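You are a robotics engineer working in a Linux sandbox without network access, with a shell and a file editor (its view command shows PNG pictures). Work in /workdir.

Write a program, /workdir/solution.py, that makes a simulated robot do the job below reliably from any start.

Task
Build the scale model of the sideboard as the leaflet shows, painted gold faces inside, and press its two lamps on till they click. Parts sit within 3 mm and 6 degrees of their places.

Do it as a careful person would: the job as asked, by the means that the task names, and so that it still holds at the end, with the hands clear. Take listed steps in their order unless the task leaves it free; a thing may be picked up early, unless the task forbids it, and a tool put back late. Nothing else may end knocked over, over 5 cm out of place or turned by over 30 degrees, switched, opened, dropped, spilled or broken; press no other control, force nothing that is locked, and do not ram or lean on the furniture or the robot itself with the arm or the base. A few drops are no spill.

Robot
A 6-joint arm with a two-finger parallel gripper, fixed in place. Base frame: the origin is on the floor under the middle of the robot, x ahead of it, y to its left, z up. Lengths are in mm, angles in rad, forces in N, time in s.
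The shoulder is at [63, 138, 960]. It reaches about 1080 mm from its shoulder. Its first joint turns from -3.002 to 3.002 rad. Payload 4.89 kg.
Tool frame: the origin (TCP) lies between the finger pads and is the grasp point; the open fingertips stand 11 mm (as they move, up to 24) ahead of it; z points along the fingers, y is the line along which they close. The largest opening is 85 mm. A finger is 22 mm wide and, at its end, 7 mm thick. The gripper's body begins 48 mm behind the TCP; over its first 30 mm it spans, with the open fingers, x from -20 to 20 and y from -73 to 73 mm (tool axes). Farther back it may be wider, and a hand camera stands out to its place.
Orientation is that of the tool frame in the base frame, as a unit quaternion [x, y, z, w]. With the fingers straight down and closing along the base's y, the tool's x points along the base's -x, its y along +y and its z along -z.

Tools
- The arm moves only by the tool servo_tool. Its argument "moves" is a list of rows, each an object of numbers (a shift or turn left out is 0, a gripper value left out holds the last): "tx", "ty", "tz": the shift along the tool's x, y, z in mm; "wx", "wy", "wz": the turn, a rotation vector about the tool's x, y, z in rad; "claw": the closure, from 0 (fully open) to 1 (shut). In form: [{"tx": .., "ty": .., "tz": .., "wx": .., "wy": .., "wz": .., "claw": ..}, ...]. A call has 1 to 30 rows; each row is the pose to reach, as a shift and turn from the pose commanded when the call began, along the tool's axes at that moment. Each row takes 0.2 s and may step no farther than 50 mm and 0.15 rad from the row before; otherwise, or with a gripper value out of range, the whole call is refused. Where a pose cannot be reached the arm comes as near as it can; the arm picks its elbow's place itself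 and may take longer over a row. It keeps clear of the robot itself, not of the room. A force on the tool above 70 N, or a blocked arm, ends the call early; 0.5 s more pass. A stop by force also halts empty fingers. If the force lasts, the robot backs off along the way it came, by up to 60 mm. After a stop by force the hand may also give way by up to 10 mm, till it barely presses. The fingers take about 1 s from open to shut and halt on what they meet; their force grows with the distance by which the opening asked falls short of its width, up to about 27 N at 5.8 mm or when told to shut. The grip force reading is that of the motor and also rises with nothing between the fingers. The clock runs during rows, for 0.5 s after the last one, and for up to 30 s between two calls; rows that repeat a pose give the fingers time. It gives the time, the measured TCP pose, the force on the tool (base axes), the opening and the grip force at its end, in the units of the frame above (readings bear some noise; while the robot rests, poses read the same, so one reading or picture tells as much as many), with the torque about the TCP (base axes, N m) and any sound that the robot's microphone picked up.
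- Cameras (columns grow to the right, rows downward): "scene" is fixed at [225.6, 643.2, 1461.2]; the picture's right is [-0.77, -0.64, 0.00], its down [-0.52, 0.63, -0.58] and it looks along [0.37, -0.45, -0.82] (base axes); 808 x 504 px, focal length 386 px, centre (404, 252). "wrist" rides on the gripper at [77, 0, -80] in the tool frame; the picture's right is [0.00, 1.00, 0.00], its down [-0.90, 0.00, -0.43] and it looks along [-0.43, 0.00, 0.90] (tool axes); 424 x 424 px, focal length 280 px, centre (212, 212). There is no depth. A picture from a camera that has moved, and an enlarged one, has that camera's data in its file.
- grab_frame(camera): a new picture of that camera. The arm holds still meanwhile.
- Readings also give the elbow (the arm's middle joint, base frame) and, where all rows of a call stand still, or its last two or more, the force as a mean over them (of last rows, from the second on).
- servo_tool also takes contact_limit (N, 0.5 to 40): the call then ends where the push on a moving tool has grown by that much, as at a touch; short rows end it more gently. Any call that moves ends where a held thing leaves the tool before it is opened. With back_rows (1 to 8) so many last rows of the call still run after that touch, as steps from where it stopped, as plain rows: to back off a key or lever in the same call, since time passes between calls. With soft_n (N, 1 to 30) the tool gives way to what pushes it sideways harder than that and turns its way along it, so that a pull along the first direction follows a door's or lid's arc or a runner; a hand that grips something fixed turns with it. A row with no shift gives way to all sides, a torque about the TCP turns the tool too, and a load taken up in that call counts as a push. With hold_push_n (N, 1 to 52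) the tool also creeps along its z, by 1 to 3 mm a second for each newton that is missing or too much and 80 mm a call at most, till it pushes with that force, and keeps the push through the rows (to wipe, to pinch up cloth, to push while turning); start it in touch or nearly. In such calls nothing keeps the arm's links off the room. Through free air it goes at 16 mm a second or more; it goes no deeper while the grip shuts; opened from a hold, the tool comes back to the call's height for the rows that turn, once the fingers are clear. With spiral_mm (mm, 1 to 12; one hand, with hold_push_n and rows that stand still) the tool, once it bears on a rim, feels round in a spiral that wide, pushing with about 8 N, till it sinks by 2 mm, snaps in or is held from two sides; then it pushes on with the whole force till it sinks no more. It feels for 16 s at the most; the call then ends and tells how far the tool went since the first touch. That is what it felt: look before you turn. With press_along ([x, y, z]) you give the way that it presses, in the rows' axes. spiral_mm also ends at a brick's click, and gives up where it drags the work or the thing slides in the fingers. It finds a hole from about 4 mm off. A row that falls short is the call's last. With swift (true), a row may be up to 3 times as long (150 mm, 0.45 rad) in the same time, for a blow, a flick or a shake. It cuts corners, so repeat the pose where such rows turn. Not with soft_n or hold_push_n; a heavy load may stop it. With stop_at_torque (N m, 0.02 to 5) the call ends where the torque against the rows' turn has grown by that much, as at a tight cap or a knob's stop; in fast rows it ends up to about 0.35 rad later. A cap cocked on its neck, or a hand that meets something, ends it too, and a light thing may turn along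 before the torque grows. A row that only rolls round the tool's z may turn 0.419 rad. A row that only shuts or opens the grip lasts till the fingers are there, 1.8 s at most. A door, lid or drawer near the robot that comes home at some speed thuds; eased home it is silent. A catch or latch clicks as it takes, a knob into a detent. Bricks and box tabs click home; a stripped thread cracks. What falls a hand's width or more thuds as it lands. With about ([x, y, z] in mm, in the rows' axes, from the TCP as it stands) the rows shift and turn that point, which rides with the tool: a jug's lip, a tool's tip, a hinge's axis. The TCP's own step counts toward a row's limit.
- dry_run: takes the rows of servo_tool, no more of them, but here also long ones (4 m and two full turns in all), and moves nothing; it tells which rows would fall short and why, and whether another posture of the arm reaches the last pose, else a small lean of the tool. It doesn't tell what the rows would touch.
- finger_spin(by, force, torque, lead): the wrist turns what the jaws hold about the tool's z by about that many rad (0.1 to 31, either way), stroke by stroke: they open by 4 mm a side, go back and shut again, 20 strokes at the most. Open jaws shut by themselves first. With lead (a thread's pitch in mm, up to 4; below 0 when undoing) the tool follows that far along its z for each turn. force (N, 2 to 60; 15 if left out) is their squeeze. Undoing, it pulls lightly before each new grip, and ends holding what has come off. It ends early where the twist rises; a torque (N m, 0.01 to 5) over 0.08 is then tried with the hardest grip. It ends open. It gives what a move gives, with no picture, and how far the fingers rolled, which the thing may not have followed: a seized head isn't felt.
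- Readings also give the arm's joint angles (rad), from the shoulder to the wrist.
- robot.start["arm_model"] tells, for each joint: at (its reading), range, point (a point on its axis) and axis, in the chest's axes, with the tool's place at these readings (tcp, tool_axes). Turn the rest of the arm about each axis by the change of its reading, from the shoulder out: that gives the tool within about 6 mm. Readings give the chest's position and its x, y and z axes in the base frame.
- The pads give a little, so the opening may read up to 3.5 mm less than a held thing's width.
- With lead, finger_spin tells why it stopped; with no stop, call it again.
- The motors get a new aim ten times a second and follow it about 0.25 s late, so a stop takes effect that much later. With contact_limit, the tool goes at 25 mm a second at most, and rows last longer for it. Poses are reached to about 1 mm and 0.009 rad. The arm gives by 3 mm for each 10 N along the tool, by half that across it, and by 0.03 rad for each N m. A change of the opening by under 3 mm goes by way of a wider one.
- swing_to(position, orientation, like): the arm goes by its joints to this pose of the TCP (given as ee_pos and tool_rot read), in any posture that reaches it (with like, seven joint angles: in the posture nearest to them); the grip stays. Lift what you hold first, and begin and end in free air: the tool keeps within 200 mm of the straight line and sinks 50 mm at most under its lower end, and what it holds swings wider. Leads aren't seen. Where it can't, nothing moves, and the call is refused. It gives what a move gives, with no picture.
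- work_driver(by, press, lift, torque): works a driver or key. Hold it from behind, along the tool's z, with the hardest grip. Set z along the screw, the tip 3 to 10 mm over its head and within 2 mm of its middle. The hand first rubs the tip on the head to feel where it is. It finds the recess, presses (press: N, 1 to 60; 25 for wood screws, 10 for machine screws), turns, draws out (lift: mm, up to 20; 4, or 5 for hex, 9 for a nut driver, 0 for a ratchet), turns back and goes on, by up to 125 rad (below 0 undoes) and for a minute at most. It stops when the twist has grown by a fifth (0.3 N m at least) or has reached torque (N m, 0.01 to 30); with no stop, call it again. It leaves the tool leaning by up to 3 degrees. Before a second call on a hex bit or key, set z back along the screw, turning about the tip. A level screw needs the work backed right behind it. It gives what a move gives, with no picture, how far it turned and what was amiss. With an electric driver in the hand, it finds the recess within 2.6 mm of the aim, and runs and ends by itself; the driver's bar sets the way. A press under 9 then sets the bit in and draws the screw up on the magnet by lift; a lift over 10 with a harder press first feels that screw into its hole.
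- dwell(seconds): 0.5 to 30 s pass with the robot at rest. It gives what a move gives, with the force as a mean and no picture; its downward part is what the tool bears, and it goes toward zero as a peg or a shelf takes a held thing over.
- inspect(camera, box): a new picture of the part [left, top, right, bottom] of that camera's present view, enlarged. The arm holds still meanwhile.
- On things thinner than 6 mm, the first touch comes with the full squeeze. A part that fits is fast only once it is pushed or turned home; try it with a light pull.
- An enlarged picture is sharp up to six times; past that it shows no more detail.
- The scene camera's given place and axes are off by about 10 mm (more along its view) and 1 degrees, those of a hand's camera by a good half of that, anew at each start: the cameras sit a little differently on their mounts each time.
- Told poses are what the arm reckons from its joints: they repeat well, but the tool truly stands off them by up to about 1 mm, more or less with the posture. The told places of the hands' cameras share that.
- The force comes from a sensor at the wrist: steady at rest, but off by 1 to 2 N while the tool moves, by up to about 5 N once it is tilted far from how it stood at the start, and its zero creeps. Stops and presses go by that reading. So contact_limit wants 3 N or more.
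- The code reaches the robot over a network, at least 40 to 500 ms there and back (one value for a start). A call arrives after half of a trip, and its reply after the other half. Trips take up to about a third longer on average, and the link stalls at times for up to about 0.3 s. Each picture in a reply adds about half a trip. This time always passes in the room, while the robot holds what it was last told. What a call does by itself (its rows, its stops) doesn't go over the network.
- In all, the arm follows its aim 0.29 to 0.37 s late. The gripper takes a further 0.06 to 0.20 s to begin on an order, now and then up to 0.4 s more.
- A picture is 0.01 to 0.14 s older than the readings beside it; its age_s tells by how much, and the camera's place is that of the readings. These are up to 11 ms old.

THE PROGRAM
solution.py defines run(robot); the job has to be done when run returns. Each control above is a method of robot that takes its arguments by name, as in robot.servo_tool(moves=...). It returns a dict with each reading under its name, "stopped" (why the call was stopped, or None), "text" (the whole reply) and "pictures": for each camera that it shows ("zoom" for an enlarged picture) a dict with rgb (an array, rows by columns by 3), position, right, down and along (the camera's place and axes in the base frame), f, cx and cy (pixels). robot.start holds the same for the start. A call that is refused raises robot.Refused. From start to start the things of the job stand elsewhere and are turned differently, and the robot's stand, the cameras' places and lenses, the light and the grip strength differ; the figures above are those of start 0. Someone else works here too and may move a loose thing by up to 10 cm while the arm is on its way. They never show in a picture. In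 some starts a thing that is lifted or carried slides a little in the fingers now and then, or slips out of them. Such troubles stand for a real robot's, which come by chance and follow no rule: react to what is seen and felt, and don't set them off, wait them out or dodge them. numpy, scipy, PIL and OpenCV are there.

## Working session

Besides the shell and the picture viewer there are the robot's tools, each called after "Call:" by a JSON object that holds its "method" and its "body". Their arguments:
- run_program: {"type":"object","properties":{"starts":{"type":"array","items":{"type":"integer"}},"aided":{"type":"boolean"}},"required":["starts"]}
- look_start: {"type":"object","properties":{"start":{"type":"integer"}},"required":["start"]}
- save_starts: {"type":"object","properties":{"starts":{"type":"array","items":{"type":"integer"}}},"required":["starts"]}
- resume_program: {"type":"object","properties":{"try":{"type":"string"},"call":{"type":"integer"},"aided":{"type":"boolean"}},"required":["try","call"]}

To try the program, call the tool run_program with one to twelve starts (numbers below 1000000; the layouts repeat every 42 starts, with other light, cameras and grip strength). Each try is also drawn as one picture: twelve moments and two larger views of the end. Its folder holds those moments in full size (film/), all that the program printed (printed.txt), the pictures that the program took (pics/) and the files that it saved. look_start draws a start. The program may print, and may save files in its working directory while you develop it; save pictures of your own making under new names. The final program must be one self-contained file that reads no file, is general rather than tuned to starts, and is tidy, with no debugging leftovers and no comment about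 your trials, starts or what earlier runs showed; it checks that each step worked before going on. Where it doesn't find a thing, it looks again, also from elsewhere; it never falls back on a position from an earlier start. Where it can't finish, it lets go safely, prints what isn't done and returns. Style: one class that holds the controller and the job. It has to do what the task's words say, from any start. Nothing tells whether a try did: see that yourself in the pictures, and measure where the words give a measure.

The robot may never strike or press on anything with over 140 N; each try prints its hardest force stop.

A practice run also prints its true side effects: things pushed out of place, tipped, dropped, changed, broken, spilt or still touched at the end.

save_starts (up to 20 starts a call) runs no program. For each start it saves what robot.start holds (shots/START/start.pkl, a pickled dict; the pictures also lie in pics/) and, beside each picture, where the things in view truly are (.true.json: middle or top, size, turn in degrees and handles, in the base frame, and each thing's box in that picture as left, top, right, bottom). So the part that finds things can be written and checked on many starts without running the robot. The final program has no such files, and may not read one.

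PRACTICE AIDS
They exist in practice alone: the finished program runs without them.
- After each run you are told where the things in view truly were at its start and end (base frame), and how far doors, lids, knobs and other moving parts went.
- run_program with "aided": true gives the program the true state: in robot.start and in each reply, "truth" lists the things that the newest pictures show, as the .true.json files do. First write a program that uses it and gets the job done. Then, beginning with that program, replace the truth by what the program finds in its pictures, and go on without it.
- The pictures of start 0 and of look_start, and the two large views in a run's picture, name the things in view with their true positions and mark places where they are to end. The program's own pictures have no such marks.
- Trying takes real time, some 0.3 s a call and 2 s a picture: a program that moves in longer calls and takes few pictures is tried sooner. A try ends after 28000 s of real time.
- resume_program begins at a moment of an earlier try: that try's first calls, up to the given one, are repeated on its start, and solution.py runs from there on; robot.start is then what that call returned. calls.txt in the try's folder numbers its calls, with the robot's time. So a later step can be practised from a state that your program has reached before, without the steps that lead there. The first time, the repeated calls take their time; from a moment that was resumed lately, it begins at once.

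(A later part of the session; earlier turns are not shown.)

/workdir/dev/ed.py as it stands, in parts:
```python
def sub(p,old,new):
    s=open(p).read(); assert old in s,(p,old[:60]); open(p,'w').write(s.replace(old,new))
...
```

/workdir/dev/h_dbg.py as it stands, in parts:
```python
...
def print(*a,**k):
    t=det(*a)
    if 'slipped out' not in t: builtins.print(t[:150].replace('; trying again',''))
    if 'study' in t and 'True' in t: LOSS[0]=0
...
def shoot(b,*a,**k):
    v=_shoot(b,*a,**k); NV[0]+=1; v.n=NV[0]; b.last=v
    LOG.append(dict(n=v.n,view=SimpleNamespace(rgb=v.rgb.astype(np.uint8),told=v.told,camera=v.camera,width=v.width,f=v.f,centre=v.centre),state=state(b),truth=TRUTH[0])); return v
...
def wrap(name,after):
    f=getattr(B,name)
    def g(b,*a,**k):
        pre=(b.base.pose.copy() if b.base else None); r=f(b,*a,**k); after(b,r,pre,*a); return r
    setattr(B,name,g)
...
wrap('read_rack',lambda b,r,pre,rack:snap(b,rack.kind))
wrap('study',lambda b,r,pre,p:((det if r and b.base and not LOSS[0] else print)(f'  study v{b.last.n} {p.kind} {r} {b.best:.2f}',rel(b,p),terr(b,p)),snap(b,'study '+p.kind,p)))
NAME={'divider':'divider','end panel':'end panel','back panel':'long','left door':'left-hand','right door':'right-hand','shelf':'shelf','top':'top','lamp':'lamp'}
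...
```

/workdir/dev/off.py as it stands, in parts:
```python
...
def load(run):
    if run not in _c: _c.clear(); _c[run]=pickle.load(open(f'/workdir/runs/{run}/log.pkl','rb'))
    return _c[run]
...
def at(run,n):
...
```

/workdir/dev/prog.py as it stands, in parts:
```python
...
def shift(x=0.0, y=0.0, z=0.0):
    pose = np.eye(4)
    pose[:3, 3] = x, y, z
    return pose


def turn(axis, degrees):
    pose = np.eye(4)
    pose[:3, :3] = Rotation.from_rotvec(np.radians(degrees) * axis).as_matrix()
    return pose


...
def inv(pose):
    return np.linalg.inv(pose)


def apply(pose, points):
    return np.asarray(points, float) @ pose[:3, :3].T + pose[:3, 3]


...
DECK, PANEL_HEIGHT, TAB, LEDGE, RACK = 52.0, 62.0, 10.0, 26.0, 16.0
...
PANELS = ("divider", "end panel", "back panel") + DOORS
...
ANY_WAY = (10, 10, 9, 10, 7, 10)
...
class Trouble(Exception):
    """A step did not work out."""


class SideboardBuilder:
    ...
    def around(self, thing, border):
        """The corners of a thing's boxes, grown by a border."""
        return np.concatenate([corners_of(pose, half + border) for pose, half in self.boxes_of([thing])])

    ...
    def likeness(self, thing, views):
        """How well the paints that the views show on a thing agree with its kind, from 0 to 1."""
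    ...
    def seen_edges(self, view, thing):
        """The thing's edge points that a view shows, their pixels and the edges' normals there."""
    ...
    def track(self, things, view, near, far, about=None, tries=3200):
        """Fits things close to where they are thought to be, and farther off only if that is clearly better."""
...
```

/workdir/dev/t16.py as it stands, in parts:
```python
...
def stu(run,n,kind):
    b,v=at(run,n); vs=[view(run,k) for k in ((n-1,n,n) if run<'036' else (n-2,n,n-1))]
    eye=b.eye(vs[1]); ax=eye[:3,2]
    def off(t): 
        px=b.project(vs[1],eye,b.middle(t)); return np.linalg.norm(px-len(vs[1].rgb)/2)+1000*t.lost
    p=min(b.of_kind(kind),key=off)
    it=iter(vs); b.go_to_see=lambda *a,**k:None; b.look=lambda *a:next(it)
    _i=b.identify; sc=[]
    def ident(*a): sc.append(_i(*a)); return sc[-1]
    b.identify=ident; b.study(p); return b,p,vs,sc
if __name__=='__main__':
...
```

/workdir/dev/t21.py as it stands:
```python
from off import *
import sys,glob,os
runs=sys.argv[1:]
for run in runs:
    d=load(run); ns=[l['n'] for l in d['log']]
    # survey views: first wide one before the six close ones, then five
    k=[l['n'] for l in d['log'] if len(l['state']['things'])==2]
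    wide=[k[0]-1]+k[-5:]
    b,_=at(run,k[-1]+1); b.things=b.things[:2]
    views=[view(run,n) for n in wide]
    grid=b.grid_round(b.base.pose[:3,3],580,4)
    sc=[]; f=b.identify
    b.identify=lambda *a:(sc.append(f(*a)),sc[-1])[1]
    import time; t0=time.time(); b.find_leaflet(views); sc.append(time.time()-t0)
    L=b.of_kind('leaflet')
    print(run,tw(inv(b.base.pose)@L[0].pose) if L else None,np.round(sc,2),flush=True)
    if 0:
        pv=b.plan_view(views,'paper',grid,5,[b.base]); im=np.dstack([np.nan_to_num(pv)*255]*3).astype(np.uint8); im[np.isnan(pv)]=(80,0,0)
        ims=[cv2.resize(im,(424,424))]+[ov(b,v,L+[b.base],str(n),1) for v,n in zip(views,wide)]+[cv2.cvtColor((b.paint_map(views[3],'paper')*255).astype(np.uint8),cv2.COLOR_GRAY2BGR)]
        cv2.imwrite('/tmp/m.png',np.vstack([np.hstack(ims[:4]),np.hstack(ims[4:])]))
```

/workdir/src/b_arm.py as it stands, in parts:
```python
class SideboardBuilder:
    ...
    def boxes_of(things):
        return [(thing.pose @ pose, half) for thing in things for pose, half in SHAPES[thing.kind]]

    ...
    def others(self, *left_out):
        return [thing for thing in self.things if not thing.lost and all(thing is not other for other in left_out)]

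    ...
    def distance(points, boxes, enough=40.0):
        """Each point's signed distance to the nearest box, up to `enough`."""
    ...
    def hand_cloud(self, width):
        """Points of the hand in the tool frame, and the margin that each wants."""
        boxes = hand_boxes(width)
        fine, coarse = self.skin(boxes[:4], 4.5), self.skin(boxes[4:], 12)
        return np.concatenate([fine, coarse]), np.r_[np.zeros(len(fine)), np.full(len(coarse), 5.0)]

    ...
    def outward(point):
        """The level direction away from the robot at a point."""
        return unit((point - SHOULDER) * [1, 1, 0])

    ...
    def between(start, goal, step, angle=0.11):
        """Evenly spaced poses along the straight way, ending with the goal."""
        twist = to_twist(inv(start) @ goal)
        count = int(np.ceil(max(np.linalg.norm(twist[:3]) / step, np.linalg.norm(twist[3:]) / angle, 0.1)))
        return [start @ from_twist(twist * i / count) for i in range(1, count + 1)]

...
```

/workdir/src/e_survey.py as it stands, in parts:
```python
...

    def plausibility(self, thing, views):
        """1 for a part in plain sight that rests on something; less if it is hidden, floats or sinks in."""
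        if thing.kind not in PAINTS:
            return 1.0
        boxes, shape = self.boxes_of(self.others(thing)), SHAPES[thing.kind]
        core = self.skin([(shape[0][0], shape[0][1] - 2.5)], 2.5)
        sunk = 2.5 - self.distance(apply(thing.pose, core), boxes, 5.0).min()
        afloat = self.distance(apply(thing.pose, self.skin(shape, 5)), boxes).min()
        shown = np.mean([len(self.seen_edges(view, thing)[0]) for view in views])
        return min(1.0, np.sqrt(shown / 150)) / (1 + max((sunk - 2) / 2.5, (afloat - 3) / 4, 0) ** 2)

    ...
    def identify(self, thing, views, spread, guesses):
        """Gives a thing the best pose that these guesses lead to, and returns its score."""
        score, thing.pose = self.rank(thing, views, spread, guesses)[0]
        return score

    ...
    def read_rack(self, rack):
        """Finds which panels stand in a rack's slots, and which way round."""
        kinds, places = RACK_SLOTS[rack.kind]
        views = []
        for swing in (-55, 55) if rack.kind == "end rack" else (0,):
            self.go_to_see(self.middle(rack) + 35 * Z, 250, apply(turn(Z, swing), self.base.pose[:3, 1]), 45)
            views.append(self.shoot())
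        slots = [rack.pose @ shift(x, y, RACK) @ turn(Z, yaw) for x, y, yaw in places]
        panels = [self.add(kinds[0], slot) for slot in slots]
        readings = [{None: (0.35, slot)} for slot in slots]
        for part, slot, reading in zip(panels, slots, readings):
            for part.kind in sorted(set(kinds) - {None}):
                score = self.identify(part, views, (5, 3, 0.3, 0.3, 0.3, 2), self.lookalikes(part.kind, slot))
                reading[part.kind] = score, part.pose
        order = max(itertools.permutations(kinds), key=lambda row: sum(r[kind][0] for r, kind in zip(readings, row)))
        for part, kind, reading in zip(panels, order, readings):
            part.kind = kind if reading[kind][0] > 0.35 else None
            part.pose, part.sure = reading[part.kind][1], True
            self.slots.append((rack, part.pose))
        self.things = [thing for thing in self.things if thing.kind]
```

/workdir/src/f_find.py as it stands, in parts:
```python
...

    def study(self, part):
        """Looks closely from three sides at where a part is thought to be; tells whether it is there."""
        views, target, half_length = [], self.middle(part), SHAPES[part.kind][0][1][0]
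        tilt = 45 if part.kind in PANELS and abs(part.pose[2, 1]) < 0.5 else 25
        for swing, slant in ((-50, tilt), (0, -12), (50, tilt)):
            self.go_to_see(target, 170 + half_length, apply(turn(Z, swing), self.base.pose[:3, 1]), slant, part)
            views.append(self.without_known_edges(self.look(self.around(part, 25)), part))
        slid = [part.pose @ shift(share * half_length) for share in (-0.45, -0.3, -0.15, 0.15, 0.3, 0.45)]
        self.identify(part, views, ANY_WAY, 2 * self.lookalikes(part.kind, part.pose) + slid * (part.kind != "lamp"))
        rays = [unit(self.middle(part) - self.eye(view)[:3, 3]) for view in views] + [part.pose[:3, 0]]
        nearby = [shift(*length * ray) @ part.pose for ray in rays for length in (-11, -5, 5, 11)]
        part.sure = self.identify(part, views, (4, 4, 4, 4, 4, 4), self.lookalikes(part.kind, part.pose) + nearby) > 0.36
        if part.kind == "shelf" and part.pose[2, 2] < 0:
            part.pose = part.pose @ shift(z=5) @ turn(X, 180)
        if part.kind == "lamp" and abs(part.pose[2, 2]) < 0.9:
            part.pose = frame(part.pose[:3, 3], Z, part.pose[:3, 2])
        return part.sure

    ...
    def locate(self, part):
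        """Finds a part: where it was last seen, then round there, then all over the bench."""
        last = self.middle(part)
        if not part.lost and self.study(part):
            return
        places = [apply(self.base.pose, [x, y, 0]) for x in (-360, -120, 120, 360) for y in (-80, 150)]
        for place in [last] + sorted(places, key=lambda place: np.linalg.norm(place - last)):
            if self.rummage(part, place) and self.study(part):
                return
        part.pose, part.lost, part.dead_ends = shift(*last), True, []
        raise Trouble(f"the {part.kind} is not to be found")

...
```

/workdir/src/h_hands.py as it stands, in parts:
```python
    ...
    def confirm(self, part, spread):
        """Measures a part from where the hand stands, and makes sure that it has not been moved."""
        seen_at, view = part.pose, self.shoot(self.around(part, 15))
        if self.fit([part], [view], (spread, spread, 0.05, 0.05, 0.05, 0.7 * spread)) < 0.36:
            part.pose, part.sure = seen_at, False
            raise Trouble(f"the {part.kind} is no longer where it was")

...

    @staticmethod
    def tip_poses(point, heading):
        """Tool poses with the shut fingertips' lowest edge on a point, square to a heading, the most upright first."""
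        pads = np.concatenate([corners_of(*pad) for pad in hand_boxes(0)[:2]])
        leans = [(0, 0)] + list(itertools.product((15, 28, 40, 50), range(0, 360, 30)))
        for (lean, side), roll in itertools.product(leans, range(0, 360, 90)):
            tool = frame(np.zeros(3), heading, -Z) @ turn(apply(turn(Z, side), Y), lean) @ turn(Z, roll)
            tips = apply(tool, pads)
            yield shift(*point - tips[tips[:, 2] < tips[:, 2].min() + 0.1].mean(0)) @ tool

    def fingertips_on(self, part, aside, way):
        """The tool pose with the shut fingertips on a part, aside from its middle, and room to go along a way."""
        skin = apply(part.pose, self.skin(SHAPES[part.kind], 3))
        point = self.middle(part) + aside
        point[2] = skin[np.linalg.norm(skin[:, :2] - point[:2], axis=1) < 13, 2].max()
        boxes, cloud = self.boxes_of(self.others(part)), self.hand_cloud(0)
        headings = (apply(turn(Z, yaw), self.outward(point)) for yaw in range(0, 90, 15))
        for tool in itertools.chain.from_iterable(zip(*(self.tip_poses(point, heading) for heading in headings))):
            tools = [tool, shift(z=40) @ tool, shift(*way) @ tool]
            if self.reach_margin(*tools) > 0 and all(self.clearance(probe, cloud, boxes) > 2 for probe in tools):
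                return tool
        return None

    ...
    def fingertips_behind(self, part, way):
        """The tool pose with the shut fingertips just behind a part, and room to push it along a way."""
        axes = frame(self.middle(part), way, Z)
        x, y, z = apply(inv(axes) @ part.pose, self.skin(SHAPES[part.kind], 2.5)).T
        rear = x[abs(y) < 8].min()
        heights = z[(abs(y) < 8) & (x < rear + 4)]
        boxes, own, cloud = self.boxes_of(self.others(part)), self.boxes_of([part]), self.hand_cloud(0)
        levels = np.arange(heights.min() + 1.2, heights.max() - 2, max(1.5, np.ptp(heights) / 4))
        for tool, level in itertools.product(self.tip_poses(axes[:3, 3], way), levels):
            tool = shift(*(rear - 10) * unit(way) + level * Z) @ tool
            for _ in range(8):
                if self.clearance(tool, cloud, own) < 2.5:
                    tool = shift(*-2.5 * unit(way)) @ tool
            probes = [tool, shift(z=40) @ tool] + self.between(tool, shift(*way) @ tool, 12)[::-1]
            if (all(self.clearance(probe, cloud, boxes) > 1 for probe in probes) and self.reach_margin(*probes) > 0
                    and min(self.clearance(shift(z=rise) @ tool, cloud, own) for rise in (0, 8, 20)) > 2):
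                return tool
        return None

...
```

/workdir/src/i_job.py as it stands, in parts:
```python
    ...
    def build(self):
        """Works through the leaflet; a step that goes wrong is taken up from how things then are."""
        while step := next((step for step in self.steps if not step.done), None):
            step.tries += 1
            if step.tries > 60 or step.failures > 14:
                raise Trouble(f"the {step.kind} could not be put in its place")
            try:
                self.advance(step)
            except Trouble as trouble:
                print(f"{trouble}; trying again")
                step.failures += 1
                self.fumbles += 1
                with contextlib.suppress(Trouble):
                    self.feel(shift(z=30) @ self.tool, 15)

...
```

Call:
{"method": "run_program", "body": {"starts": [56,57,58,60], "aided": true}}

```text
start 56: the program ran to its end; ended at 1852 s after 413 calls; force stops 0; side effects: none; picture: runs/036_start56/film.png
truly, at the start (base frame, mm): model end panel middle [896.0, 348.0, 782.0], turned 45.0 degrees; model end panel middle [985.0, 260.0, 782.0], turned -135.0 degrees; model divider middle [1026.0, 222.0, 747.0], turned 144.0 degrees; model shelf middle [824.0, 245.0, 757.0], turned 46.0 degrees; model shelf middle [884.0, 184.0, 757.0], turned 45.0 degrees; long model panel middle [767.0, 541.0, 782.0], turned -45.0 degrees; left-hand model door middle [505.0, 660.0, 782.0], turned -45.0 degrees; left-hand model door middle [515.0, 763.0, 782.0], turned -45.0 degrees; right-hand model door middle [434.0, 731.0, 782.0], turned -45.0 degrees; right-hand model door middle [583.0, 696.0, 782.0], turned -45.0 degrees; model top middle [580.0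, 353.0, 751.0], turned 128.0 degrees; model lamp middle [337.0, 769.0, 784.0], turned 139.0 degrees; model lamp middle [368.0, 524.0, 784.0], turned 52.0 degrees; model base middle [675.0, 449.0, 766.0], turned -45.0 degrees
truly, at the end (base frame, mm): model end panel middle [896.0, 348.0, 782.0], turned 45.0 degrees; model end panel middle [985.0, 260.0, 782.0], turned -135.0 degrees; model divider middle [1026.0, 222.0, 747.0], turned 144.0 degrees; model shelf middle [824.0, 245.0, 757.0], turned 46.0 degrees; model shelf middle [884.0, 184.0, 757.0], turned 45.0 degrees; long model panel middle [767.0, 541.0, 782.0], turned -45.0 degrees; left-hand model door middle [505.0, 660.0, 782.0], turned -45.0 degrees; left-hand model door middle [515.0, 763.0, 782.0], turned -45.0 degrees; right-hand model door middle [434.0, 731.0, 782.0], turned -45.0 degrees; right-hand model door middle [583.0, 696.0, 782.0], turned -45.0 degrees; model top middle [580.0, 353.0, 751.0], turned 128.0 degrees; model lamp middle [337.0, 769.0, 784.0], turned 139.0 degrees; model lamp middle [368.0, 524.0, 784.0], turned 52.0 degrees; model base middle [675.0, 449.0, 766.0], turned -45.0 degrees
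the divider does not lie as it seemed to
the divider does not lie as it seemed to
the divider does not lie as it seemed to
the divider does not lie as it seemed to
the divider does not lie as it seemed to
 study v50 divider False 0.23 [406.1 107.5 4.8 8.7 82.6] true-est [-0.5 0.4 -4.5] tilt 98/83
the divider does not lie as it seemed to
 study v64 divider False 0.15 [406.1 82.6 10.8 177.8 50.4] true-est [-1.7 0. -31.2] tilt 98/50
 study v71 divider False 0.32 [408.3 91.4 1.4 10.2 19.4] true-est [-0.5 -2.7 -18.1] tilt 98/19
 study v78 divider False 0.24 [414.7 49.3 15.9 -172.5 98.8] true-est [0. -2.1 12.3] tilt 98/99
 study v97 divider False 0.12 [45.7 -28.5 16. 179.7 13.7] true-est [-362.4 -110.6 -65.8] tilt 98/14
the divider is not to be found
the divider does not lie as it seemed to
the divider does not lie as it seemed to
the divider does not lie as it seemed to
the divider does not lie as it seemed to
the divider does not lie as it seemed to
 study v143 divider False 0.23 [405.9 107.6 4.7 -171.2 82.5] true-est [0.3 -0.5 -4.3] tilt 98/82
the divider does not lie as it seemed to
the divider does not lie as it seemed to
 study v164 divider False 0.14 [408.4 55.4 9.7 34.4 85.5] true-est [16.5 -4.5 -0.2] tilt 98/85
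the divider does not lie as it seemed to
Stopped: the divider could not be put in its place. Not done: divider, end panel, end panel, shelf, shelf, back panel, left door, left door, right doo
JUDGE 424.0 362.5 139.6 321.1 201.2 108.8 185.9 309.0 251.9 365.0 170.8 415.3 270.3
t 1851.5 cpu 1265 calls 413 pics 172

start 57: the program ran to its end; ended at 1628 s after 645 calls; force stops 0; side effects: none; picture: runs/036_start57/film.png
truly, at the start (base frame, mm): model end panel middle [755.0, 348.0, 782.0], turned 45.0 degrees; model end panel middle [843.0, 260.0, 782.0], turned -135.0 degrees; model divider middle [696.0, 90.0, 748.0], turned 90.0 degrees; model shelf middle [680.0, 238.0, 757.0], turned 47.0 degrees; model shelf middle [740.0, 179.0, 757.0], turned 48.0 degrees; long model panel middle [626.0, 541.0, 782.0], turned -45.0 degrees; left-hand model door middle [363.0, 660.0, 782.0], turned -45.0 degrees; left-hand model door middle [374.0, 763.0, 782.0], turned -45.0 degrees; right-hand model door middle [293.0, 731.0, 782.0], turned -45.0 degrees; right-hand model door middle [441.0, 696.0, 782.0], turned -45.0 degrees; model top middle [379.0, 447.0, 751.0], turned -49.0 degrees; model lamp middle [467.0, 864.0, 784.0], turned -153.0 degrees; model lamp middle [188.0, 585.0, 784.0], turned 95.0 degrees; model base middle [534.0, 449.0, 766.0], turned -45.0 degrees; leaflet middle [722.0, 708.0, 873.0], turned -59.0 degrees
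truly, at the end (base frame, mm): model end panel middle [448.0, 537.0, 818.0], turned -135.0 degrees; model divider middle [535.0, 450.0, 818.0], turned 45.0 degrees; model shelf middle [580.0, 407.0, 820.0], turned 135.0 degrees; long model panel middle [554.0, 469.0, 818.0], turned -45.0 degrees; left-hand model door middle [446.0, 498.0, 818.0], turned -45.0 degrees; left-hand model door middle [503.0, 379.0, 752.0], turned 40.0 degrees; right-hand model door middle [582.0, 361.0, 818.0], turned -45.0 degrees; right-hand model door middle [492.0, 452.0, 818.0], turned -46.0 degrees; model top middle [535.0, 450.0, 856.0], turned 135.0 degrees; model lamp middle [470.0, 516.0, 904.0], turned -173.0 degrees; model lamp middle [600.0, 385.0, 904.0], turned 24.0 degrees; model base middle [534.0, 450.0, 766.0], turned -45.0 degrees
 LOST #53 divider w49.0 at [150. -49. 96.]
 study v29 divider True 0.68 [183.1 -52.1 8.2 -30.1 81.7] true-est [1.3 -1.4 0.4] tilt 82/82
 LOST #127 end panel w5 at [349. 83. 51.]
 study v56 end panel True 0.73 [350.9 83.5 15.8 -89.8 0.5] true-est [0.9 0.4 0.8] tilt 0/0
 find_model #216
 LOST #273 left door w5 at [-94. -53. 102.]
 study v101 left door True 0.70 [-83.3 -74.3 16.5 2.6 87.8] true-est [0.1 0.1 0.8] tilt 87/88
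 LOST #353 left door w5 at [-110. 69. 154.]
 study v130 left door False 0.16 [-276.3 37.3 14.6 -0.2 17.9] true-est [181.4 -81.5 14.2] tilt 0/18
 study v137 left door False 0.18 [ 0.3 130. 26. 177.9 6.3] true-est [81.7 40. -17.7] tilt 90/6
 study v148 left door False 0.19 [-47. 134.6 18.1 -177.8 5.2] true-est [38.8 39.8 -17.3] tilt 90/5
 study v159 left door False 0.32 [319.3 -49.1 11.6 89.9 85.] true-est [18.8 -29.5 393.] tilt 0/85
 study v174 left door False 0.34 [318.5 -51.4 6.5 90.5 90.3] true-est [24.9 -73.3 387.3] tilt 0/90
the left door is not to be found
 study v181 left door True 0.36 [-79.5 96.1 0.4 -2.1 0.7] true-est [-3.5 -0.7 5.3] tilt 90/1
 home right door #529 False [-0.9 -9.7 -26.5 1.9 0. 3.5]
 find_model #579
The sideboard is built.
JUDGE 1.0 0.9 0.1 0.7 2.2 0.7 0.2 79.3 1.0 0.8 1.1 0.9 1.4
t 1627.9 cpu 574 calls 645 pics 248

start 58: the program ran to its end; ended at 6991 s after 1815 calls; force stops 0; side effects: model lamp on the floor; picture: runs/036_start58/film.png
truly, at the start (base frame, mm): model end panel middle [755.0, 419.0, 782.0], turned 45.0 degrees; model end panel middle [843.0, 331.0, 782.0], turned -135.0 degrees; model divider middle [617.0, 555.0, 758.0], turned -21.0 degrees; model shelf middle [679.0, 318.0, 757.0], turned 45.0 degrees; model shelf middle [741.0, 253.0, 757.0], turned 40.0 degrees; long model panel middle [626.0, 612.0, 782.0], turned -45.0 degrees; left-hand model door middle [363.0, 731.0, 782.0], turned -45.0 degrees; left-hand model door middle [374.0, 834.0, 782.0], turned -45.0 degrees; right-hand model door middle [293.0, 802.0, 782.0], turned -45.0 degrees; right-hand model door middle [441.0, 766.0, 782.0], turned -45.0 degrees; model top middle [470.0, 412.0, 751.0], turned -51.0 degrees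; model lamp middle [340.0, 555.0, 784.0], turned 148.0 degrees; model lamp middle [381.0, 925.0, 784.0], turned -171.0 degrees; model base middle [534.0, 520.0, 766.0], turned -45.0 degrees
truly, at the end (base frame, mm): model end panel middle [447.0, 607.0, 818.0], turned -135.0 degrees; left-hand model door middle [445.0, 568.0, 818.0], turned -45.0 degrees; left-hand model door middle [536.0, 477.0, 818.0], turned -45.0 degrees; right-hand model door middle [582.0, 432.0, 818.0], turned -45.0 degrees; right-hand model door middle [491.0, 522.0, 818.0], turned -45.0 degrees; model top middle [534.0, 520.0, 856.0], turned -45.0 degrees; model lamp middle [211.0, 446.0, 22.0], turned 138.0 degrees; model lamp middle [381.0, 925.0, 784.0], turned -171.0 degrees; model base middle [534.0, 520.0, 766.0], turned -45.0 degrees
 LOST #78 divider w49.0 at [-134. -59. 117.]
 study v37 divider True 0.68 [-246.6 -85. 11.5 39.4 98.6] true-est [0.7 -0.7 1.2] tilt 98/99
 LOST #154 end panel w5 at [138. 82. 111.]
 study v65 end panel True 0.77 [170.2 87.3 7.4 119.7 78.5] true-est [0.1 -1. -0.3] tilt 79/79
 LOST #274 shelf w45 at [285. -29. 166.]
 study v104 shelf True 0.71 [331.2 -40.9 14. -93.4 2.7] true-est [-0.2 0.4 1.5] tilt 0/3
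 LOST #364 left door w5 at [-88. -86. 146.]
 study v134 left door True 0.65 [-204.3 -66.9 6.7 83.7 80.] true-est [0.9 1.6 0.7] tilt 81/80
 nudge #386
 study v137 left door False 0.06 [-266.2 -56.8 17.1 -97.4 97.5] true-est [1.9 -5.9 61.9] tilt 81/97
 nudge #414
 nudge #426
 study v150 left door False 0.03 [-226.3 -44.6 7.8 90. 75.6] true-est [15.2 -8.3 15.] tilt 81/76
 review #574
 LOST #584 left door w5 at [-204. 56. 154.]
 study v194 left door True 0.63 [-295.4 64.4 25.7 0.4 1.6] true-est [1.1 0.8 1.4] tilt 2/2
 study v234 lamp False 0.01 [-155.1 -105.5 -9.5 49. 5.1] true-est [57.9 371. -17.1] tilt 0/5
the lamp is not to be found
the lamp is not to be found
the lamp is not to be found
the lamp is not to be found
the lamp is not to be found
the lamp is not to be found
the lamp is not to be found
the lamp is not to be found
the lamp is not to be found
the lamp is not to be found
the lamp is not to be found
the lamp is not to be found
the lamp is not to be found
the lamp is not to be found
the lamp is not to be found
Stopped: the lamp could not be put in its place. Not done: lamp, lamp
JUDGE 0.0 0.1 0.1 0.9 0.7 0.5 0.8 0.7 0.7 0.2 0.5 531.9 371.1
t 6990.7 cpu 3916 calls 1815 pics 775

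start 60: the program ran to its end; ended at 604 s after 214 calls; force stops 0; side effects: none; picture: runs/036_start60/film.png
truly, at the start (base frame, mm): model end panel middle [826.0, 419.0, 782.0], turned 45.0 degrees; model end panel middle [914.0, 331.0, 782.0], turned -135.0 degrees; model divider middle [725.0, 653.0, 747.0], turned -123.0 degrees; model shelf middle [750.0, 318.0, 757.0], turned 45.0 degrees; model shelf middle [813.0, 255.0, 757.0], turned 45.0 degrees; long model panel middle [697.0, 612.0, 782.0], turned -45.0 degrees; left-hand model door middle [434.0, 731.0, 782.0], turned -45.0 degrees; left-hand model door middle [445.0, 834.0, 782.0], turned -45.0 degrees; right-hand model door middle [363.0, 802.0, 782.0], turned -45.0 degrees; right-hand model door middle [512.0, 766.0, 782.0], turned -45.0 degrees; model top middle [539.0, 401.0, 751.0], turned -33.0 degrees; model lamp middle [396.0, 581.0, 784.0], turned -90.0 degrees; model lamp middle [377.0, 896.0, 784.0], turned -101.0 degrees
truly, at the end (base frame, mm): model end panel middle [826.0, 419.0, 782.0], turned 45.0 degrees; model end panel middle [914.0, 331.0, 782.0], turned -135.0 degrees; model divider middle [680.0, 696.0, 747.0], turned -133.0 degrees; model shelf middle [750.0, 318.0, 757.0], turned 45.0 degrees; model shelf middle [813.0, 255.0, 757.0], turned 45.0 degrees; long model panel middle [697.0, 612.0, 782.0], turned -45.0 degrees; left-hand model door middle [434.0, 731.0, 782.0], turned -45.0 degrees; left-hand model door middle [445.0, 834.0, 782.0], turned -45.0 degrees; right-hand model door middle [363.0, 802.0, 782.0], turned -45.0 degrees; right-hand model door middle [512.0, 766.0, 782.0], turned -45.0 degrees; model top middle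 [539.0, 401.0, 751.0], turned -33.0 degrees; model lamp middle [396.0, 581.0, 784.0], turned -90.0 degrees; model lamp middle [377.0, 896.0, 784.0], turned -101.0 degrees; model base middle [605.0, 520.0, 766.0], turned -45.0 degrees
 nudge #47
the divider is no longer where it was
the divider is no longer where it was
the divider is no longer where it was
the divider is no longer where it was
the divider is no longer where it was
the divider is no longer where it was
the divider is no longer where it was
the divider is no longer where it was
the divider is no longer where it was
the divider is no longer where it was
the divider is no longer where it was
the divider is no longer where it was
the divider is no longer where it was
the divider is no longer where it was
the divider is no longer where it was
Stopped: the divider could not be put in its place. Not done: divider, end panel, end panel, shelf, shelf, back panel, left door, left door, right doo
JUDGE 204.1 362.5 139.6 317.1 197.5 108.8 186.3 309.6 251.1 364.5 171.6 324.6 187.4
t 603.5 cpu 281 calls 214 pics 95
```

```bash
cd /workdir
for s in 56 60; do echo == $s; grep -v "^ base\|^ id" runs/036_start$s/detail.txt | cut -c1-150 | sed -n '15,40p'; done
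```

```text
== 56
 divider [415. 60.1 6.3 -169.1 92.4] False
 study v19 divider True 0.60 [413.1 61.6 11.4 -171.2 98.4] true-est [0.3 0.3 -0.6] tilt 98/98
divider #41 None
 touch #43 -6.5 [-0.7, -1.0, 1.3]
the divider does not lie as it seemed to; trying again
 study v22 divider True 0.64 [413.2 61.4 11.5 -171.1 98.4] true-est [0.3 0.2 -0.5] tilt 98/98
divider #51 None
 touch #53 -6.5 [-0.3, -1.2, 1.3]
the divider does not lie as it seemed to; trying again
 rummage v26 divider True 0.52 [413.1 61.7 10.3 -171.2 98.1] true-est [0.4 1.2 -1.] tilt 98/98
 study v29 divider True 0.64 [413.1 61.4 11.6 -171.2 98.3] true-est [0.3 0.1 -0.5] tilt 98/98
divider #69 None
 touch #71 -6.5 [-0.9, -0.9, 0.7]
the divider does not lie as it seemed to; trying again
 rummage v33 divider True 0.51 [412.9 61.7 10.5 -171.1 98.] true-est [0.2 1. -0.9] tilt 98/98
 study v36 divider True 0.63 [413.1 61.6 11.2 -171.2 98.3] true-est [0.3 0.4 -0.7] tilt 98/98
divider #87 None
 touch #89 -6.5 [-0.4, -0.6, 1.1]
the divider does not lie as it seemed to; trying again
 rummage v40 divider True 0.51 [413. 61.8 10.1 -171.2 98.] true-est [0.3 1.4 -1.1] tilt 98/98
 study v43 divider True 0.62 [413.1 61.6 11.2 -171.2 98.4] true-est [0.3 0.5 -0.7] tilt 98/98
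divider #105 None
 touch #107 -6.5 [-0.1, -0.4, 1.2]
the divider does not lie as it seemed to; trying again
 rummage v47 divider True 0.23 [405.5 108.5 6.7 9.7 88.9] true-est [-0.4 0.9 -3.6] tilt 98/89
 study v50 divider False 0.23 [406.1 107.5 4.8 8.7 82.6] true-est [-0.5 0.4 -4.5] tilt 98/83
== 60
 divider [16.9 184.8 10.7 -78.3 98.3] False
 study v19 divider True 0.68 [15.8 185.1 10.6 -78.3 98.1] true-est [0.6 -0.1 0.8] tilt 98/98
divider #42 None
 shove [-70. -0. 0.] tool z -0.97
 nudge #47
 study v22 divider True 0.61 [-46.3 179.1 10.6 -87.6 97.9] true-est [0.3 -0.2 0.4] tilt 98/98
divider #53 (72.0, ([-6.5, 16.5, 26.]), (-0.96), 8.4, 'bench')
 pre v23 0.69 [-46.2 179.2 10.6 -87.5 97.9]
 pre v24 0.00 [-46.2 179.2 10.6 -87.5 97.9]
the divider is no longer where it was; trying again
 study v27 divider True 0.62 [-46.3 179. 10.6 -87.5 97.7] true-est [0.1 -0.3 0.3] tilt 98/98
divider #64 (72.0, ([-6.5, 16.5, 26.]), (-0.96), 8.4, 'bench')
 pre v28 0.68 [-46.2 179.2 10.6 -87.4 97.7]
 pre v29 0.05 [-46.2 179.3 10.6 -87.4 97.7]
the divider is no longer where it was; trying again
 study v32 divider True 0.65 [-46.1 178.8 11.2 -87.7 98.4] true-est [0.1 -0.6 0.6] tilt 98/98
divider #75 ((71.99516645419338), ([-6.5, 11.6, 24.4]), (-0.97), 10.5, 'bench')
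 pre v33 0.70 [-46.3 178.8 11.2 -87.6 98.4]
 pre v34 0.00 [-46.3 178.8 11.2 -87.6 98.4]
the divider is no longer where it was; trying again
 study v37 divider True 0.63 [-46.2 179. 10.6 -87.4 97.7] true-est [0.1 -0.4 0.4] tilt 98/98
divider #86 (72.0, ([-6.5, 16.5, 26.]), (-0.96), 8.4, 'bench')
 pre v38 0.70 [-46.2 179.3 10.6 -87.4 97.7]
 pre v39 0.00 [-46.2 179.3 10.6 -87.4 97.7]
the divider is no longer where it was; trying again
 study v42 divider True 0.64 [-46.2 179. 10.8 -87.6 98.1] true-est [0.2 -0.3 0.5] tilt 98/98
```

```bash
cd /workdir; grep -n "lamp" runs/036_start58/detail.txt | grep -v " id " | cut -c1-150 | head -12; echo; grep -v "^ base\|^ id\|^ grasp\|^ pre\|^ touch\|^ felt" runs/036_start58/detail.txt | cut -c1-150 | sed -n '/LOST #364/,/LOST #584/p'
```

```text
31: lamp [-395.1 179. -0.3 90.2 0.2] True
32: lamp [-162.6 -112.8 1. 48.2 0.6] False
404: study v234 lamp False 0.01 [-155.1 -105.5 -9.5 49. 5.1] true-est [57.9 371. -17.1] tilt 0/5
407: rummage v238 lamp False 0.10 [-220.1 -301.5 23.7 1.2 90.4] true-est [-48.8 -165.1 438.9] tilt 0/90
410: rummage v242 lamp False 0.14 [-216.7 100. 58.1 -24.1 102.] true-est [-107.7 146.5 -114.4] tilt 0/102
413: rummage v246 lamp False 0.14 [-367. -1.4 3. -66.1 54.7] true-est [-76.9 -13.4 127.7] tilt 0/55
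416: rummage v250 lamp False 0.10 [ 31.4 209.9 51.5 -159.1 99.7] true-est [169.6 389.4 -14.6] tilt 0/100
419: rummage v254 lamp False 0.09 [313.6 -53.5 52.7 -103.2 102.7] true-est [-47. 310.7 630.8] tilt 0/103
422: rummage v258 lamp False 0.12 [-283. 24.8 29.5 -94.4 78.1] true-est [-15.2 -117.5 106.4] tilt 0/78
425: rummage v262 lamp False 0.11 [34.5 125.2 41.4 3.3 89.6] true-est [-113.3 410.4 -114.5] tilt 0/90
428: rummage v266 lamp False 0.15 [318.5 -62.5 15.9 -63.2 73.] true-est [-284.1 125.1 641.4] tilt 0/73
431: rummage v270 lamp False 0.09 [257.9 -19.4 32.5 -128.5 86.9] true-est [ 34.9 -176.4 -701.9] tilt 0/87

 LOST #364 left door w5 at [-88. -86. 146.]
the left door slipped out of the fingers; trying again
 rummage v131 left door True 0.57 [-204.3 -67.7 7.6 83.6 80.1] true-est [1.5 0.7 0.4] tilt 81/80
 study v134 left door True 0.65 [-204.3 -66.9 6.7 83.7 80.] true-est [0.9 1.6 0.7] tilt 81/80
left door #380 None
 shove [-65. 0.3 -0.] tool z -0.77
 nudge #386
 study v137 left door False 0.06 [-266.2 -56.8 17.1 -97.4 97.5] true-est [1.9 -5.9 61.9] tilt 81/97
 rummage v141 left door True 0.63 [-204.7 -66.6 8.8 82.8 80.2] true-est [1.2 -0.4 -0.] tilt 81/80
 study v144 left door True 0.69 [-204.8 -65.8 7.4 82.7 79.7] true-est [0.7 0.7 0.4] tilt 81/80
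left door #409 None
 shove [30.5 17.4 0.] tool z -0.88
 nudge #414
 study v147 left door True 0.67 [-198.2 -62. 7.9 80.6 80.4] true-est [1. 0.5 0.4] tilt 80/80
left door #421 None
 shove [-48.2 13.1 0.] tool z -0.77
 nudge #426
 study v150 left door False 0.03 [-226.3 -44.6 7.8 90. 75.6] true-est [15.2 -8.3 15.] tilt 81/76
 rummage v154 left door True 0.65 [-196.8 -8.3 7.4 29.1 80.6] true-est [1.2 1.3 -0.6] tilt 81/81
 study v157 left door True 0.70 [-196.9 -8.4 7.7 29.1 80.8] true-est [1.3 1.1 -0.6] tilt 81/81
left door #448 ((63.0), ([0. , 18.1, 24.3]), (-0.76), 6.6, 'bench')
 home left door #461 True [0.2 -0.4 0.3 0.5 0.2 -0.2]
 study v165 left door True 0.58 [-301.7 -103.2 3.2 104.9 88.7] true-est [0.8 1.2 1.] tilt 88/89
left door #470 ((63.0), ([0. , 19.6, 45.8]), (-0.92), 7.8, 'base')
 home left door #490 True [0.1 -0. -0.3 0. -0.1 0.1]
 study v176 left door True 0.60 [-96.2 -27.7 52.5 179.9 0.3] true-est [-0.3 -1. 0.5] tilt 0/0
left door #498 (5, ([0. , 0. , 64.4]), (-1.0), 0.0, 'base')
 home left door #516 True [-0.3 -0.7 -0.1 0.2 -0.1 -0.1]
 seated left door v184 True [0.81, 0.78] [0.4 0.1 0.4] true-est [-0.1 0.2 0.9] tilt 0/0 t 1348.7
 review #574
left door #574 (5, ([0. , 0. , 64.4]), (-1.0), 0.0, 'base')
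 #583 w=13.9 thud
 (injected)
 LOST #584 left door w5 at [-204. 56. 154.]
```

```bash
cd /workdir; grep -v "^ base\|^ id\|^ pre" runs/036_start57/detail.txt | cut -c1-140 | sed -n '/LOST #353/,/seated right door/p' | grep -v "False 0.[01]" | head -50; cat > dev/t22.py <<'E'
from off import *
import sys
run,name=sys.argv[1:3]; last={}
d=load(run)
for l in d['log']:
    if len(l['state']['things'])<2: continue
    B=l['state']['things'][1][1]
    ts=[apply(inv(B),t['centre']).round() for t in (l.get('truth') or []) if name in t['name']]
    for c in ts:
        if not any(np.linalg.norm(c-np.array(k))<4 for k in last): print(l['n'],'call',l['state']['call'],c)
        for k in list(last):
            if np.linalg.norm(c-np.array(k))<4: break
        else: k=tuple(c)
        last[k]=l['n']
print({tuple(int(x) for x in k):v for k,v in last.items()})
E
cd dev; python3 t22.py 036_start58 lamp
```

```text
 LOST #353 left door w5 at [-110. 69. 154.]
the left door slipped out of the fingers; trying again
 rummage v127 left door True 0.20 [-276.4 30.5 17.7 0.2 10.3] true-est [176.6 -70.8 35.1] tilt 0/10
 rummage v134 left door True 0.31 [-8.4 129.4 27. 179.9 3.6] true-est [74.9 35.4 -19.2] tilt 90/4
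 rummage v145 left door True 0.27 [-42.5 128.9 26.5 -179.6 3.6] true-est [41.2 34.4 -19.5] tilt 90/4
 rummage v156 left door True 0.28 [318. -50.3 10.3 -90. 89.2] true-est [-22.1 62.9 388.3] tilt 0/89
 study v159 left door False 0.32 [319.3 -49.1 11.6 89.9 85.] true-est [18.8 -29.5 393.] tilt 0/85
 rummage v171 left door True 0.25 [255. -61.9 12.2 -90.2 90.1] true-est [-32.2 -64.2 -376.6] tilt 0/90
 study v174 left door False 0.34 [318.5 -51.4 6.5 90.5 90.3] true-est [24.9 -73.3 387.3] tilt 0/90
the left door is not to be found; trying again
 rummage v178 left door True 0.22 [-79.5 96.7 -0. -1. 0.8] true-est [-4.2 -1. 5.6] tilt 90/1
 study v181 left door True 0.36 [-79.5 96.1 0.4 -2.1 0.7] true-est [-3.5 -0.7 5.3] tilt 90/1
left door #477 (5, ([0. , 0. , 64.4]), (-1.0), 0.0, 'base')
 grasp v184 #485 0.37 [-0.3 -0.5 -0.3] true-est [-2.8 -0.4 6.3] tilt 90/1
 grasp v185 #488 0.45 [-0.3 0.2 -0.3] true-est [-2. 0. 6.] tilt 90/0
 grasp v187 #491 0.47 [-0.3 0.3 -0.3] true-est [-2.5 -0.4 7.2] tilt 90/0
 grasp v188 #493 0.46 [-0.3 0.3 -0.3] true-est [-2.7 -0.6 7.] tilt 90/0
 grasp v189 #495 0.45 [-0.3 0.2 -0.3] true-est [-2. -0.4 6.1] tilt 90/0
 grasp v190 #497 0.47 [-0.3 0.2 -0.3] true-est [-2.4 -0.6 6.2] tilt 90/0
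 grasp v191 #499 0.43 [-0.3 0.3 -0.3] true-est [-2. -0.3 6.1] tilt 90/0
 home left door #500 True [-1. 0.2 -0.5 0.1 -0.2 0.1]
 seated left door v192 True [0.56, 0.52] [0.2 0.3 2.] true-est [-3.1 -0.2 5.3] tilt 90/2 t 1389.8
right door #505 (5, ([0. , 0. , 64.4]), (-1.0), 0.0, 'base')
 grasp v195 #513 0.70 [-0.5 0.2 0.1] true-est [1.1 -0.7 0.4] tilt 0/0
 grasp v196 #516 0.72 [-0.5 0.1 0.1] true-est [0.5 -0.9 0.8] tilt 0/0
 grasp v198 #519 0.74 [-0.5 0.5 0.1] true-est [1.1 -0. 0.4] tilt 0/0
 grasp v199 #521 0.77 [-0.5 0.3 0.1] true-est [1. -0.1 1.2] tilt 0/0
 grasp v200 #523 0.68 [-0.5 0.3 0.1] true-est [0.4 -0.4 1.1] tilt 1/1
 grasp v201 #525 0.58 [-0.5 0.3 0.1] true-est [0.5 -0.8 0.8] tilt 1/1
 grasp v202 #527 0.69 [-0.5 0.4 0.1] true-est [0.7 -0.7 0.7] tilt 2/0
 #529 it sank and bears again, or is held from two sides; the commanded pose is now the w=4.8 
 home right door #529 False [-0.9 -9.7 -26.5 1.9 0. 3.5]
 grasp v203 #533 0.69 [-0.5 0.3 0.1] true-est [0.6 -0.8 1.4] tilt 0/0
 grasp v204 #535 0.69 [-0.5 0.3 0.1] true-est [0.4 -0.2 1.] tilt 1/0
 grasp v205 #537 0.61 [-0.5 -0.3 0.1] true-est [1.1 -0.2 0.3] tilt 0/0
 #539 it sank and bears again, or is held from two sides; the commanded pose is now the w=4.8 
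 home right door #539 True [-0.9 0.9 0.5 0.1 -0.1 -0.5]
 seated right door v206 True [0.78, 0.8] [0.9 0.1 0.1] true-est [1.2 0.1 0.6] tilt 0/0 t 1457.5
2 call 5 [-161. -101.   53.]
2 call 5 [-395.  189.   53.]
8 call 19 [-162. -110.   45.]
8 call 19 [-393.  181.   45.]
128 call 367 [-177. -278. -717.]
{(-161, -101, 53): 7, (-395, 189, 53): 7, (-162, -110, 45): 127, (-393, 181, 45): 775, (-177, -278, -717): 775}
```

```bash
cd /workdir; python3 - <<'E'
import sys; sys.path.insert(0,'dev')
from ed import *
between('src/e_survey.py','    @staticmethod\n    def lookalikes(','    def plausibility(','''    @staticmethod
    def lookalikes(kind, pose):
        """A pose and those others that could be mistaken for it."""
        if kind not in PANELS:
            return [pose]
        return [pose @ shift(z=PANEL_HEIGHT / 2) @ turn(Z, spin) @ turn(Y, roll) @ shift(z=-PANEL_HEIGHT / 2)
                for roll in range(0, 360, 180 if kind == "back panel" else 90)
                for spin in ((0,) if kind == "divider" else (0, 180))]

''')
sub('src/e_survey.py','self.lookalikes(part.kind, slot))','[slot, slot @ turn(Z, 180)])')
sub('src/f_find.py','''    def study(self, part):
        """Looks closely from three sides at where a part is thought to be; tells whether it is there."""''','''    def study(self, part, needed):
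        """Looks closely from three sides at where a part is thought to be; tells whether it scores as needed there."""''')
sub('src/f_find.py','''        self.identify(part, views, ANY_WAY, 2 * self.lookalikes(part.kind, part.pose) + slid * (part.kind != "lamp"))
''','''        self.identify(part, views, ANY_WAY, [part.pose] + self.lookalikes(part.kind, part.pose) + slid * (part.kind != "lamp"))
''')
sub('src/f_find.py','+ nearby) > 0.36','+ nearby) > needed')
sub('src/f_find.py','if not part.lost and self.study(part):','if not part.lost and self.study(part, 0.48):')
sub('src/f_find.py','and self.study(part):','and self.study(part, 0.36):')
sub('src/f_find.py','''is not to be found")''','''is not to be found", weight=5)''')
sub('src/b_arm.py','''    """A step did not work out."""
''','''    """A step did not work out. The weight tells how much patience that uses up."""

    def __init__(self, message, weight=1):
        super().__init__(message)
        self.weight = weight
''')
sub('src/i_job.py','step.failures += 1','step.failures += trouble.weight')
sub('src/h_hands.py','''        """Measures a part from where the hand stands, and makes sure that it has not been moved."""
        seen_at, view = part.pose, self.shoot(self.around(part, 15))
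''','''        """Measures a part, if it shows from where the hand stands, and makes sure that it has not been moved."""
        seen_at, view = part.pose, self.shoot(self.around(part, 15))
        if len(self.seen_edges(view, part)[0]) < 45:
            return
''')
sub('src/h_hands.py','''        boxes, cloud = self.boxes_of(self.others(part)), self.hand_cloud(0)
        headings = (apply(turn(Z, yaw), self.outward(point)) for yaw in range(0, 90, 15))
        for tool in itertools.chain.from_iterable(zip(*(self.tip_poses(point, heading) for heading in headings))):
            tools = [tool, shift(z=40) @ tool, shift(*way) @ tool]
''','''        boxes, own, cloud = self.boxes_of(self.others(part)), self.boxes_of([part]), self.hand_cloud(0)
        headings = (apply(turn(Z, yaw), self.outward(point)) for yaw in range(0, 90, 15))
        for tool in itertools.chain.from_iterable(zip(*(self.tip_poses(point, heading) for heading in headings))):
            for _ in range(5):
                tool = shift(z=-self.distance(apply(tool, cloud[0]), own).min()) @ tool
            tools = [tool, shift(z=40) @ tool, shift(*way) @ tool]
''')
sub('dev/h_dbg.py',"wrap('study',lambda b,r,pre,p:","wrap('study',lambda b,r,pre,p,*a:")
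sub('dev/t16.py','b.study(p)','b.study(p,0.36)')
open('dev/h_dbg.py','a').write('''
_adv0=B.advance
def advance0(b,step):
    if time.process_time()>1100: step.tries=99; raise Trouble('dev time limit')
    return _adv0(b,step)
B.advance=advance0
''')
E
grep -n "^import" dev/h_dbg.py; python3 dev/build.py; cat > dev/t23.py <<'E'
from off import *
import sys,re,glob,collections
res=collections.defaultdict(list)
for pat in sys.argv[1:]:
  for d in sorted(glob.glob(f'/workdir/runs/{pat}')):
    run=d.split('/')[-1]; txt=open(d+'/detail.txt').read()
    for m in re.finditer(r'seated ([a-z ]+) v(\d+) True',txt):
        kind,n=m[1],int(m[2])
        if kind=='lamp': continue
        try: b,v=at(run,n)
        except Exception as e: continue
        st=[s for s in b.steps if not s.done][0]
        if st.kind!=kind: continue
        p=st.part; p.pose=b.base.pose@st.seat
        sc=b.track([p],v,(0.8, 0.8, 0.6, 2, 2, 1), (1.5, 1.5, 8, 3, 3, 2))
        res[kind].append((round(b.likeness(p,[v]),2),round(sc,2),run[:3]+run[9:],n))
for k,r in res.items(): print(k,len(r),sorted(r)[:5],'minscore',sorted(x[1] for x in r)[:4])
E
cd dev; (python3 t23.py '036_start57' '036_start58' '033*' '032*' '029*' > /tmp/a.txt 2>&1 & python3 t23.py '028*' '025*' > /tmp/b.txt 2>&1; wait); cat /tmp/a.txt /tmp/b.txt
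```

```text
1:import pickle,time,traceback
4:import builtins,re
divider 10 [(0.99, 0.69, '02948', 25), (1.0, 0.71, '03253', 36), (1.0, 0.72, '03252', 32), (1.0, 0.75, '02949', 34), (1.0, 0.76, '02946', 33)] minscore [0.69, 0.71, 0.72, 0.75]
end panel 20 [(0.99, 0.7, '02948', 32), (1.0, 0.69, '03658', 80), (1.0, 0.71, '03253', 44), (1.0, 0.71, '03352', 58), (1.0, 0.72, '02949', 41)] minscore [0.69, 0.7, 0.71, 0.71]
shelf 20 [(1.0, 0.78, '02947', 70), (1.0, 0.78, '03250', 56), (1.0, 0.8, '02946', 54), (1.0, 0.8, '02946', 61), (1.0, 0.8, '03251', 47)] minscore [0.78, 0.78, 0.8, 0.8]
back panel 8 [(1.0, 0.66, '03253', 76), (1.0, 0.66, '03658', 124), (1.0, 0.68, '02947', 78), (1.0, 0.69, '02946', 70), (1.0, 0.69, '02948', 63)] minscore [0.66, 0.66, 0.68, 0.69]
left door 14 [(0.5, 0.56, '03657', 192), (1.0, 0.76, '02948', 72), (1.0, 0.77, '03658', 184), (1.0, 0.78, '02948', 82), (1.0, 0.78, '03658', 204)] minscore [0.56, 0.76, 0.77, 0.78]
right door 14 [(1.0, 0.74, '02949', 101), (1.0, 0.77, '02948', 91), (1.0, 0.78, '02946', 105), (1.0, 0.78, '03657', 206), (1.0, 0.79, '02947', 102)] minscore [0.74, 0.77, 0.78, 0.78]
top 7 [(1.0, 0.58, '02948', 108), (1.0, 0.62, '03352', 162), (1.0, 0.64, '02949', 119), (1.0, 0.65, '02946', 123), (1.0, 0.65, '02947', 126)] minscore [0.58, 0.62, 0.64, 0.65]
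divider 10 [(0.96, 0.76, '02555', 32), (0.99, 0.72, '02517', 32), (1.0, 0.68, '02843', 25), (1.0, 0.69, '02514', 34), (1.0, 0.69, '02842', 32)] minscore [0.68, 0.69, 0.69, 0.72]
end panel 19 [(0.98, 0.66, '02517', 79), (0.99, 0.69, '02518', 41), (0.99, 0.72, '02843', 32), (0.99, 0.73, '02555', 41), (1.0, 0.67, '02842', 39)] minscore [0.66, 0.67, 0.68, 0.69]
shelf 16 [(1.0, 0.78, '02845', 58), (1.0, 0.8, '02845', 65), (1.0, 0.81, '02555', 56), (1.0, 0.81, '02843', 53), (1.0, 0.81, '02844', 50)] minscore [0.78, 0.8, 0.81, 0.81]
back panel 8 [(1.0, 0.69, '02845', 75), (1.0, 0.7, '02518', 73), (1.0, 0.71, '02843', 62), (1.0, 0.73, '02842', 73), (1.0, 0.81, '02844', 65)] minscore [0.69, 0.7, 0.71, 0.73]
left door 16 [(1.0, 0.75, '02845', 87), (1.0, 0.76, '02518', 90), (1.0, 0.77, '02518', 81), (1.0, 0.78, '02514', 85), (1.0, 0.78, '02555', 82)] minscore [0.75, 0.76, 0.77, 0.78]
right door 16 [(1.0, 0.73, '02514', 103), (1.0, 0.74, '02555', 101), (1.0, 0.75, '02514', 111), (1.0, 0.76, '02842', 99), (1.0, 0.77, '02518', 109)] minscore [0.73, 0.74, 0.75, 0.76]
top 8 [(1.0, 0.5, '02845', 127), (1.0, 0.57, '02514', 126), (1.0, 0.57, '02842', 125), (1.0, 0.58, '02515', 114), (1.0, 0.62, '02843', 116)] minscore [0.5, 0.57, 0.57, 0.58]Traceback (most recent call last):
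  File "<stdin>", line 24, in <module>
  File "/workdir/dev/ed.py", line 2, in sub
    s=open(p).read(); assert old in s,(p,old[:60]); open(p,'w').write(s.replace(old,new))
                             ^^^^^^^^
AssertionError: ('src/b_arm.py', '    """A step did not work out."""\n')
```

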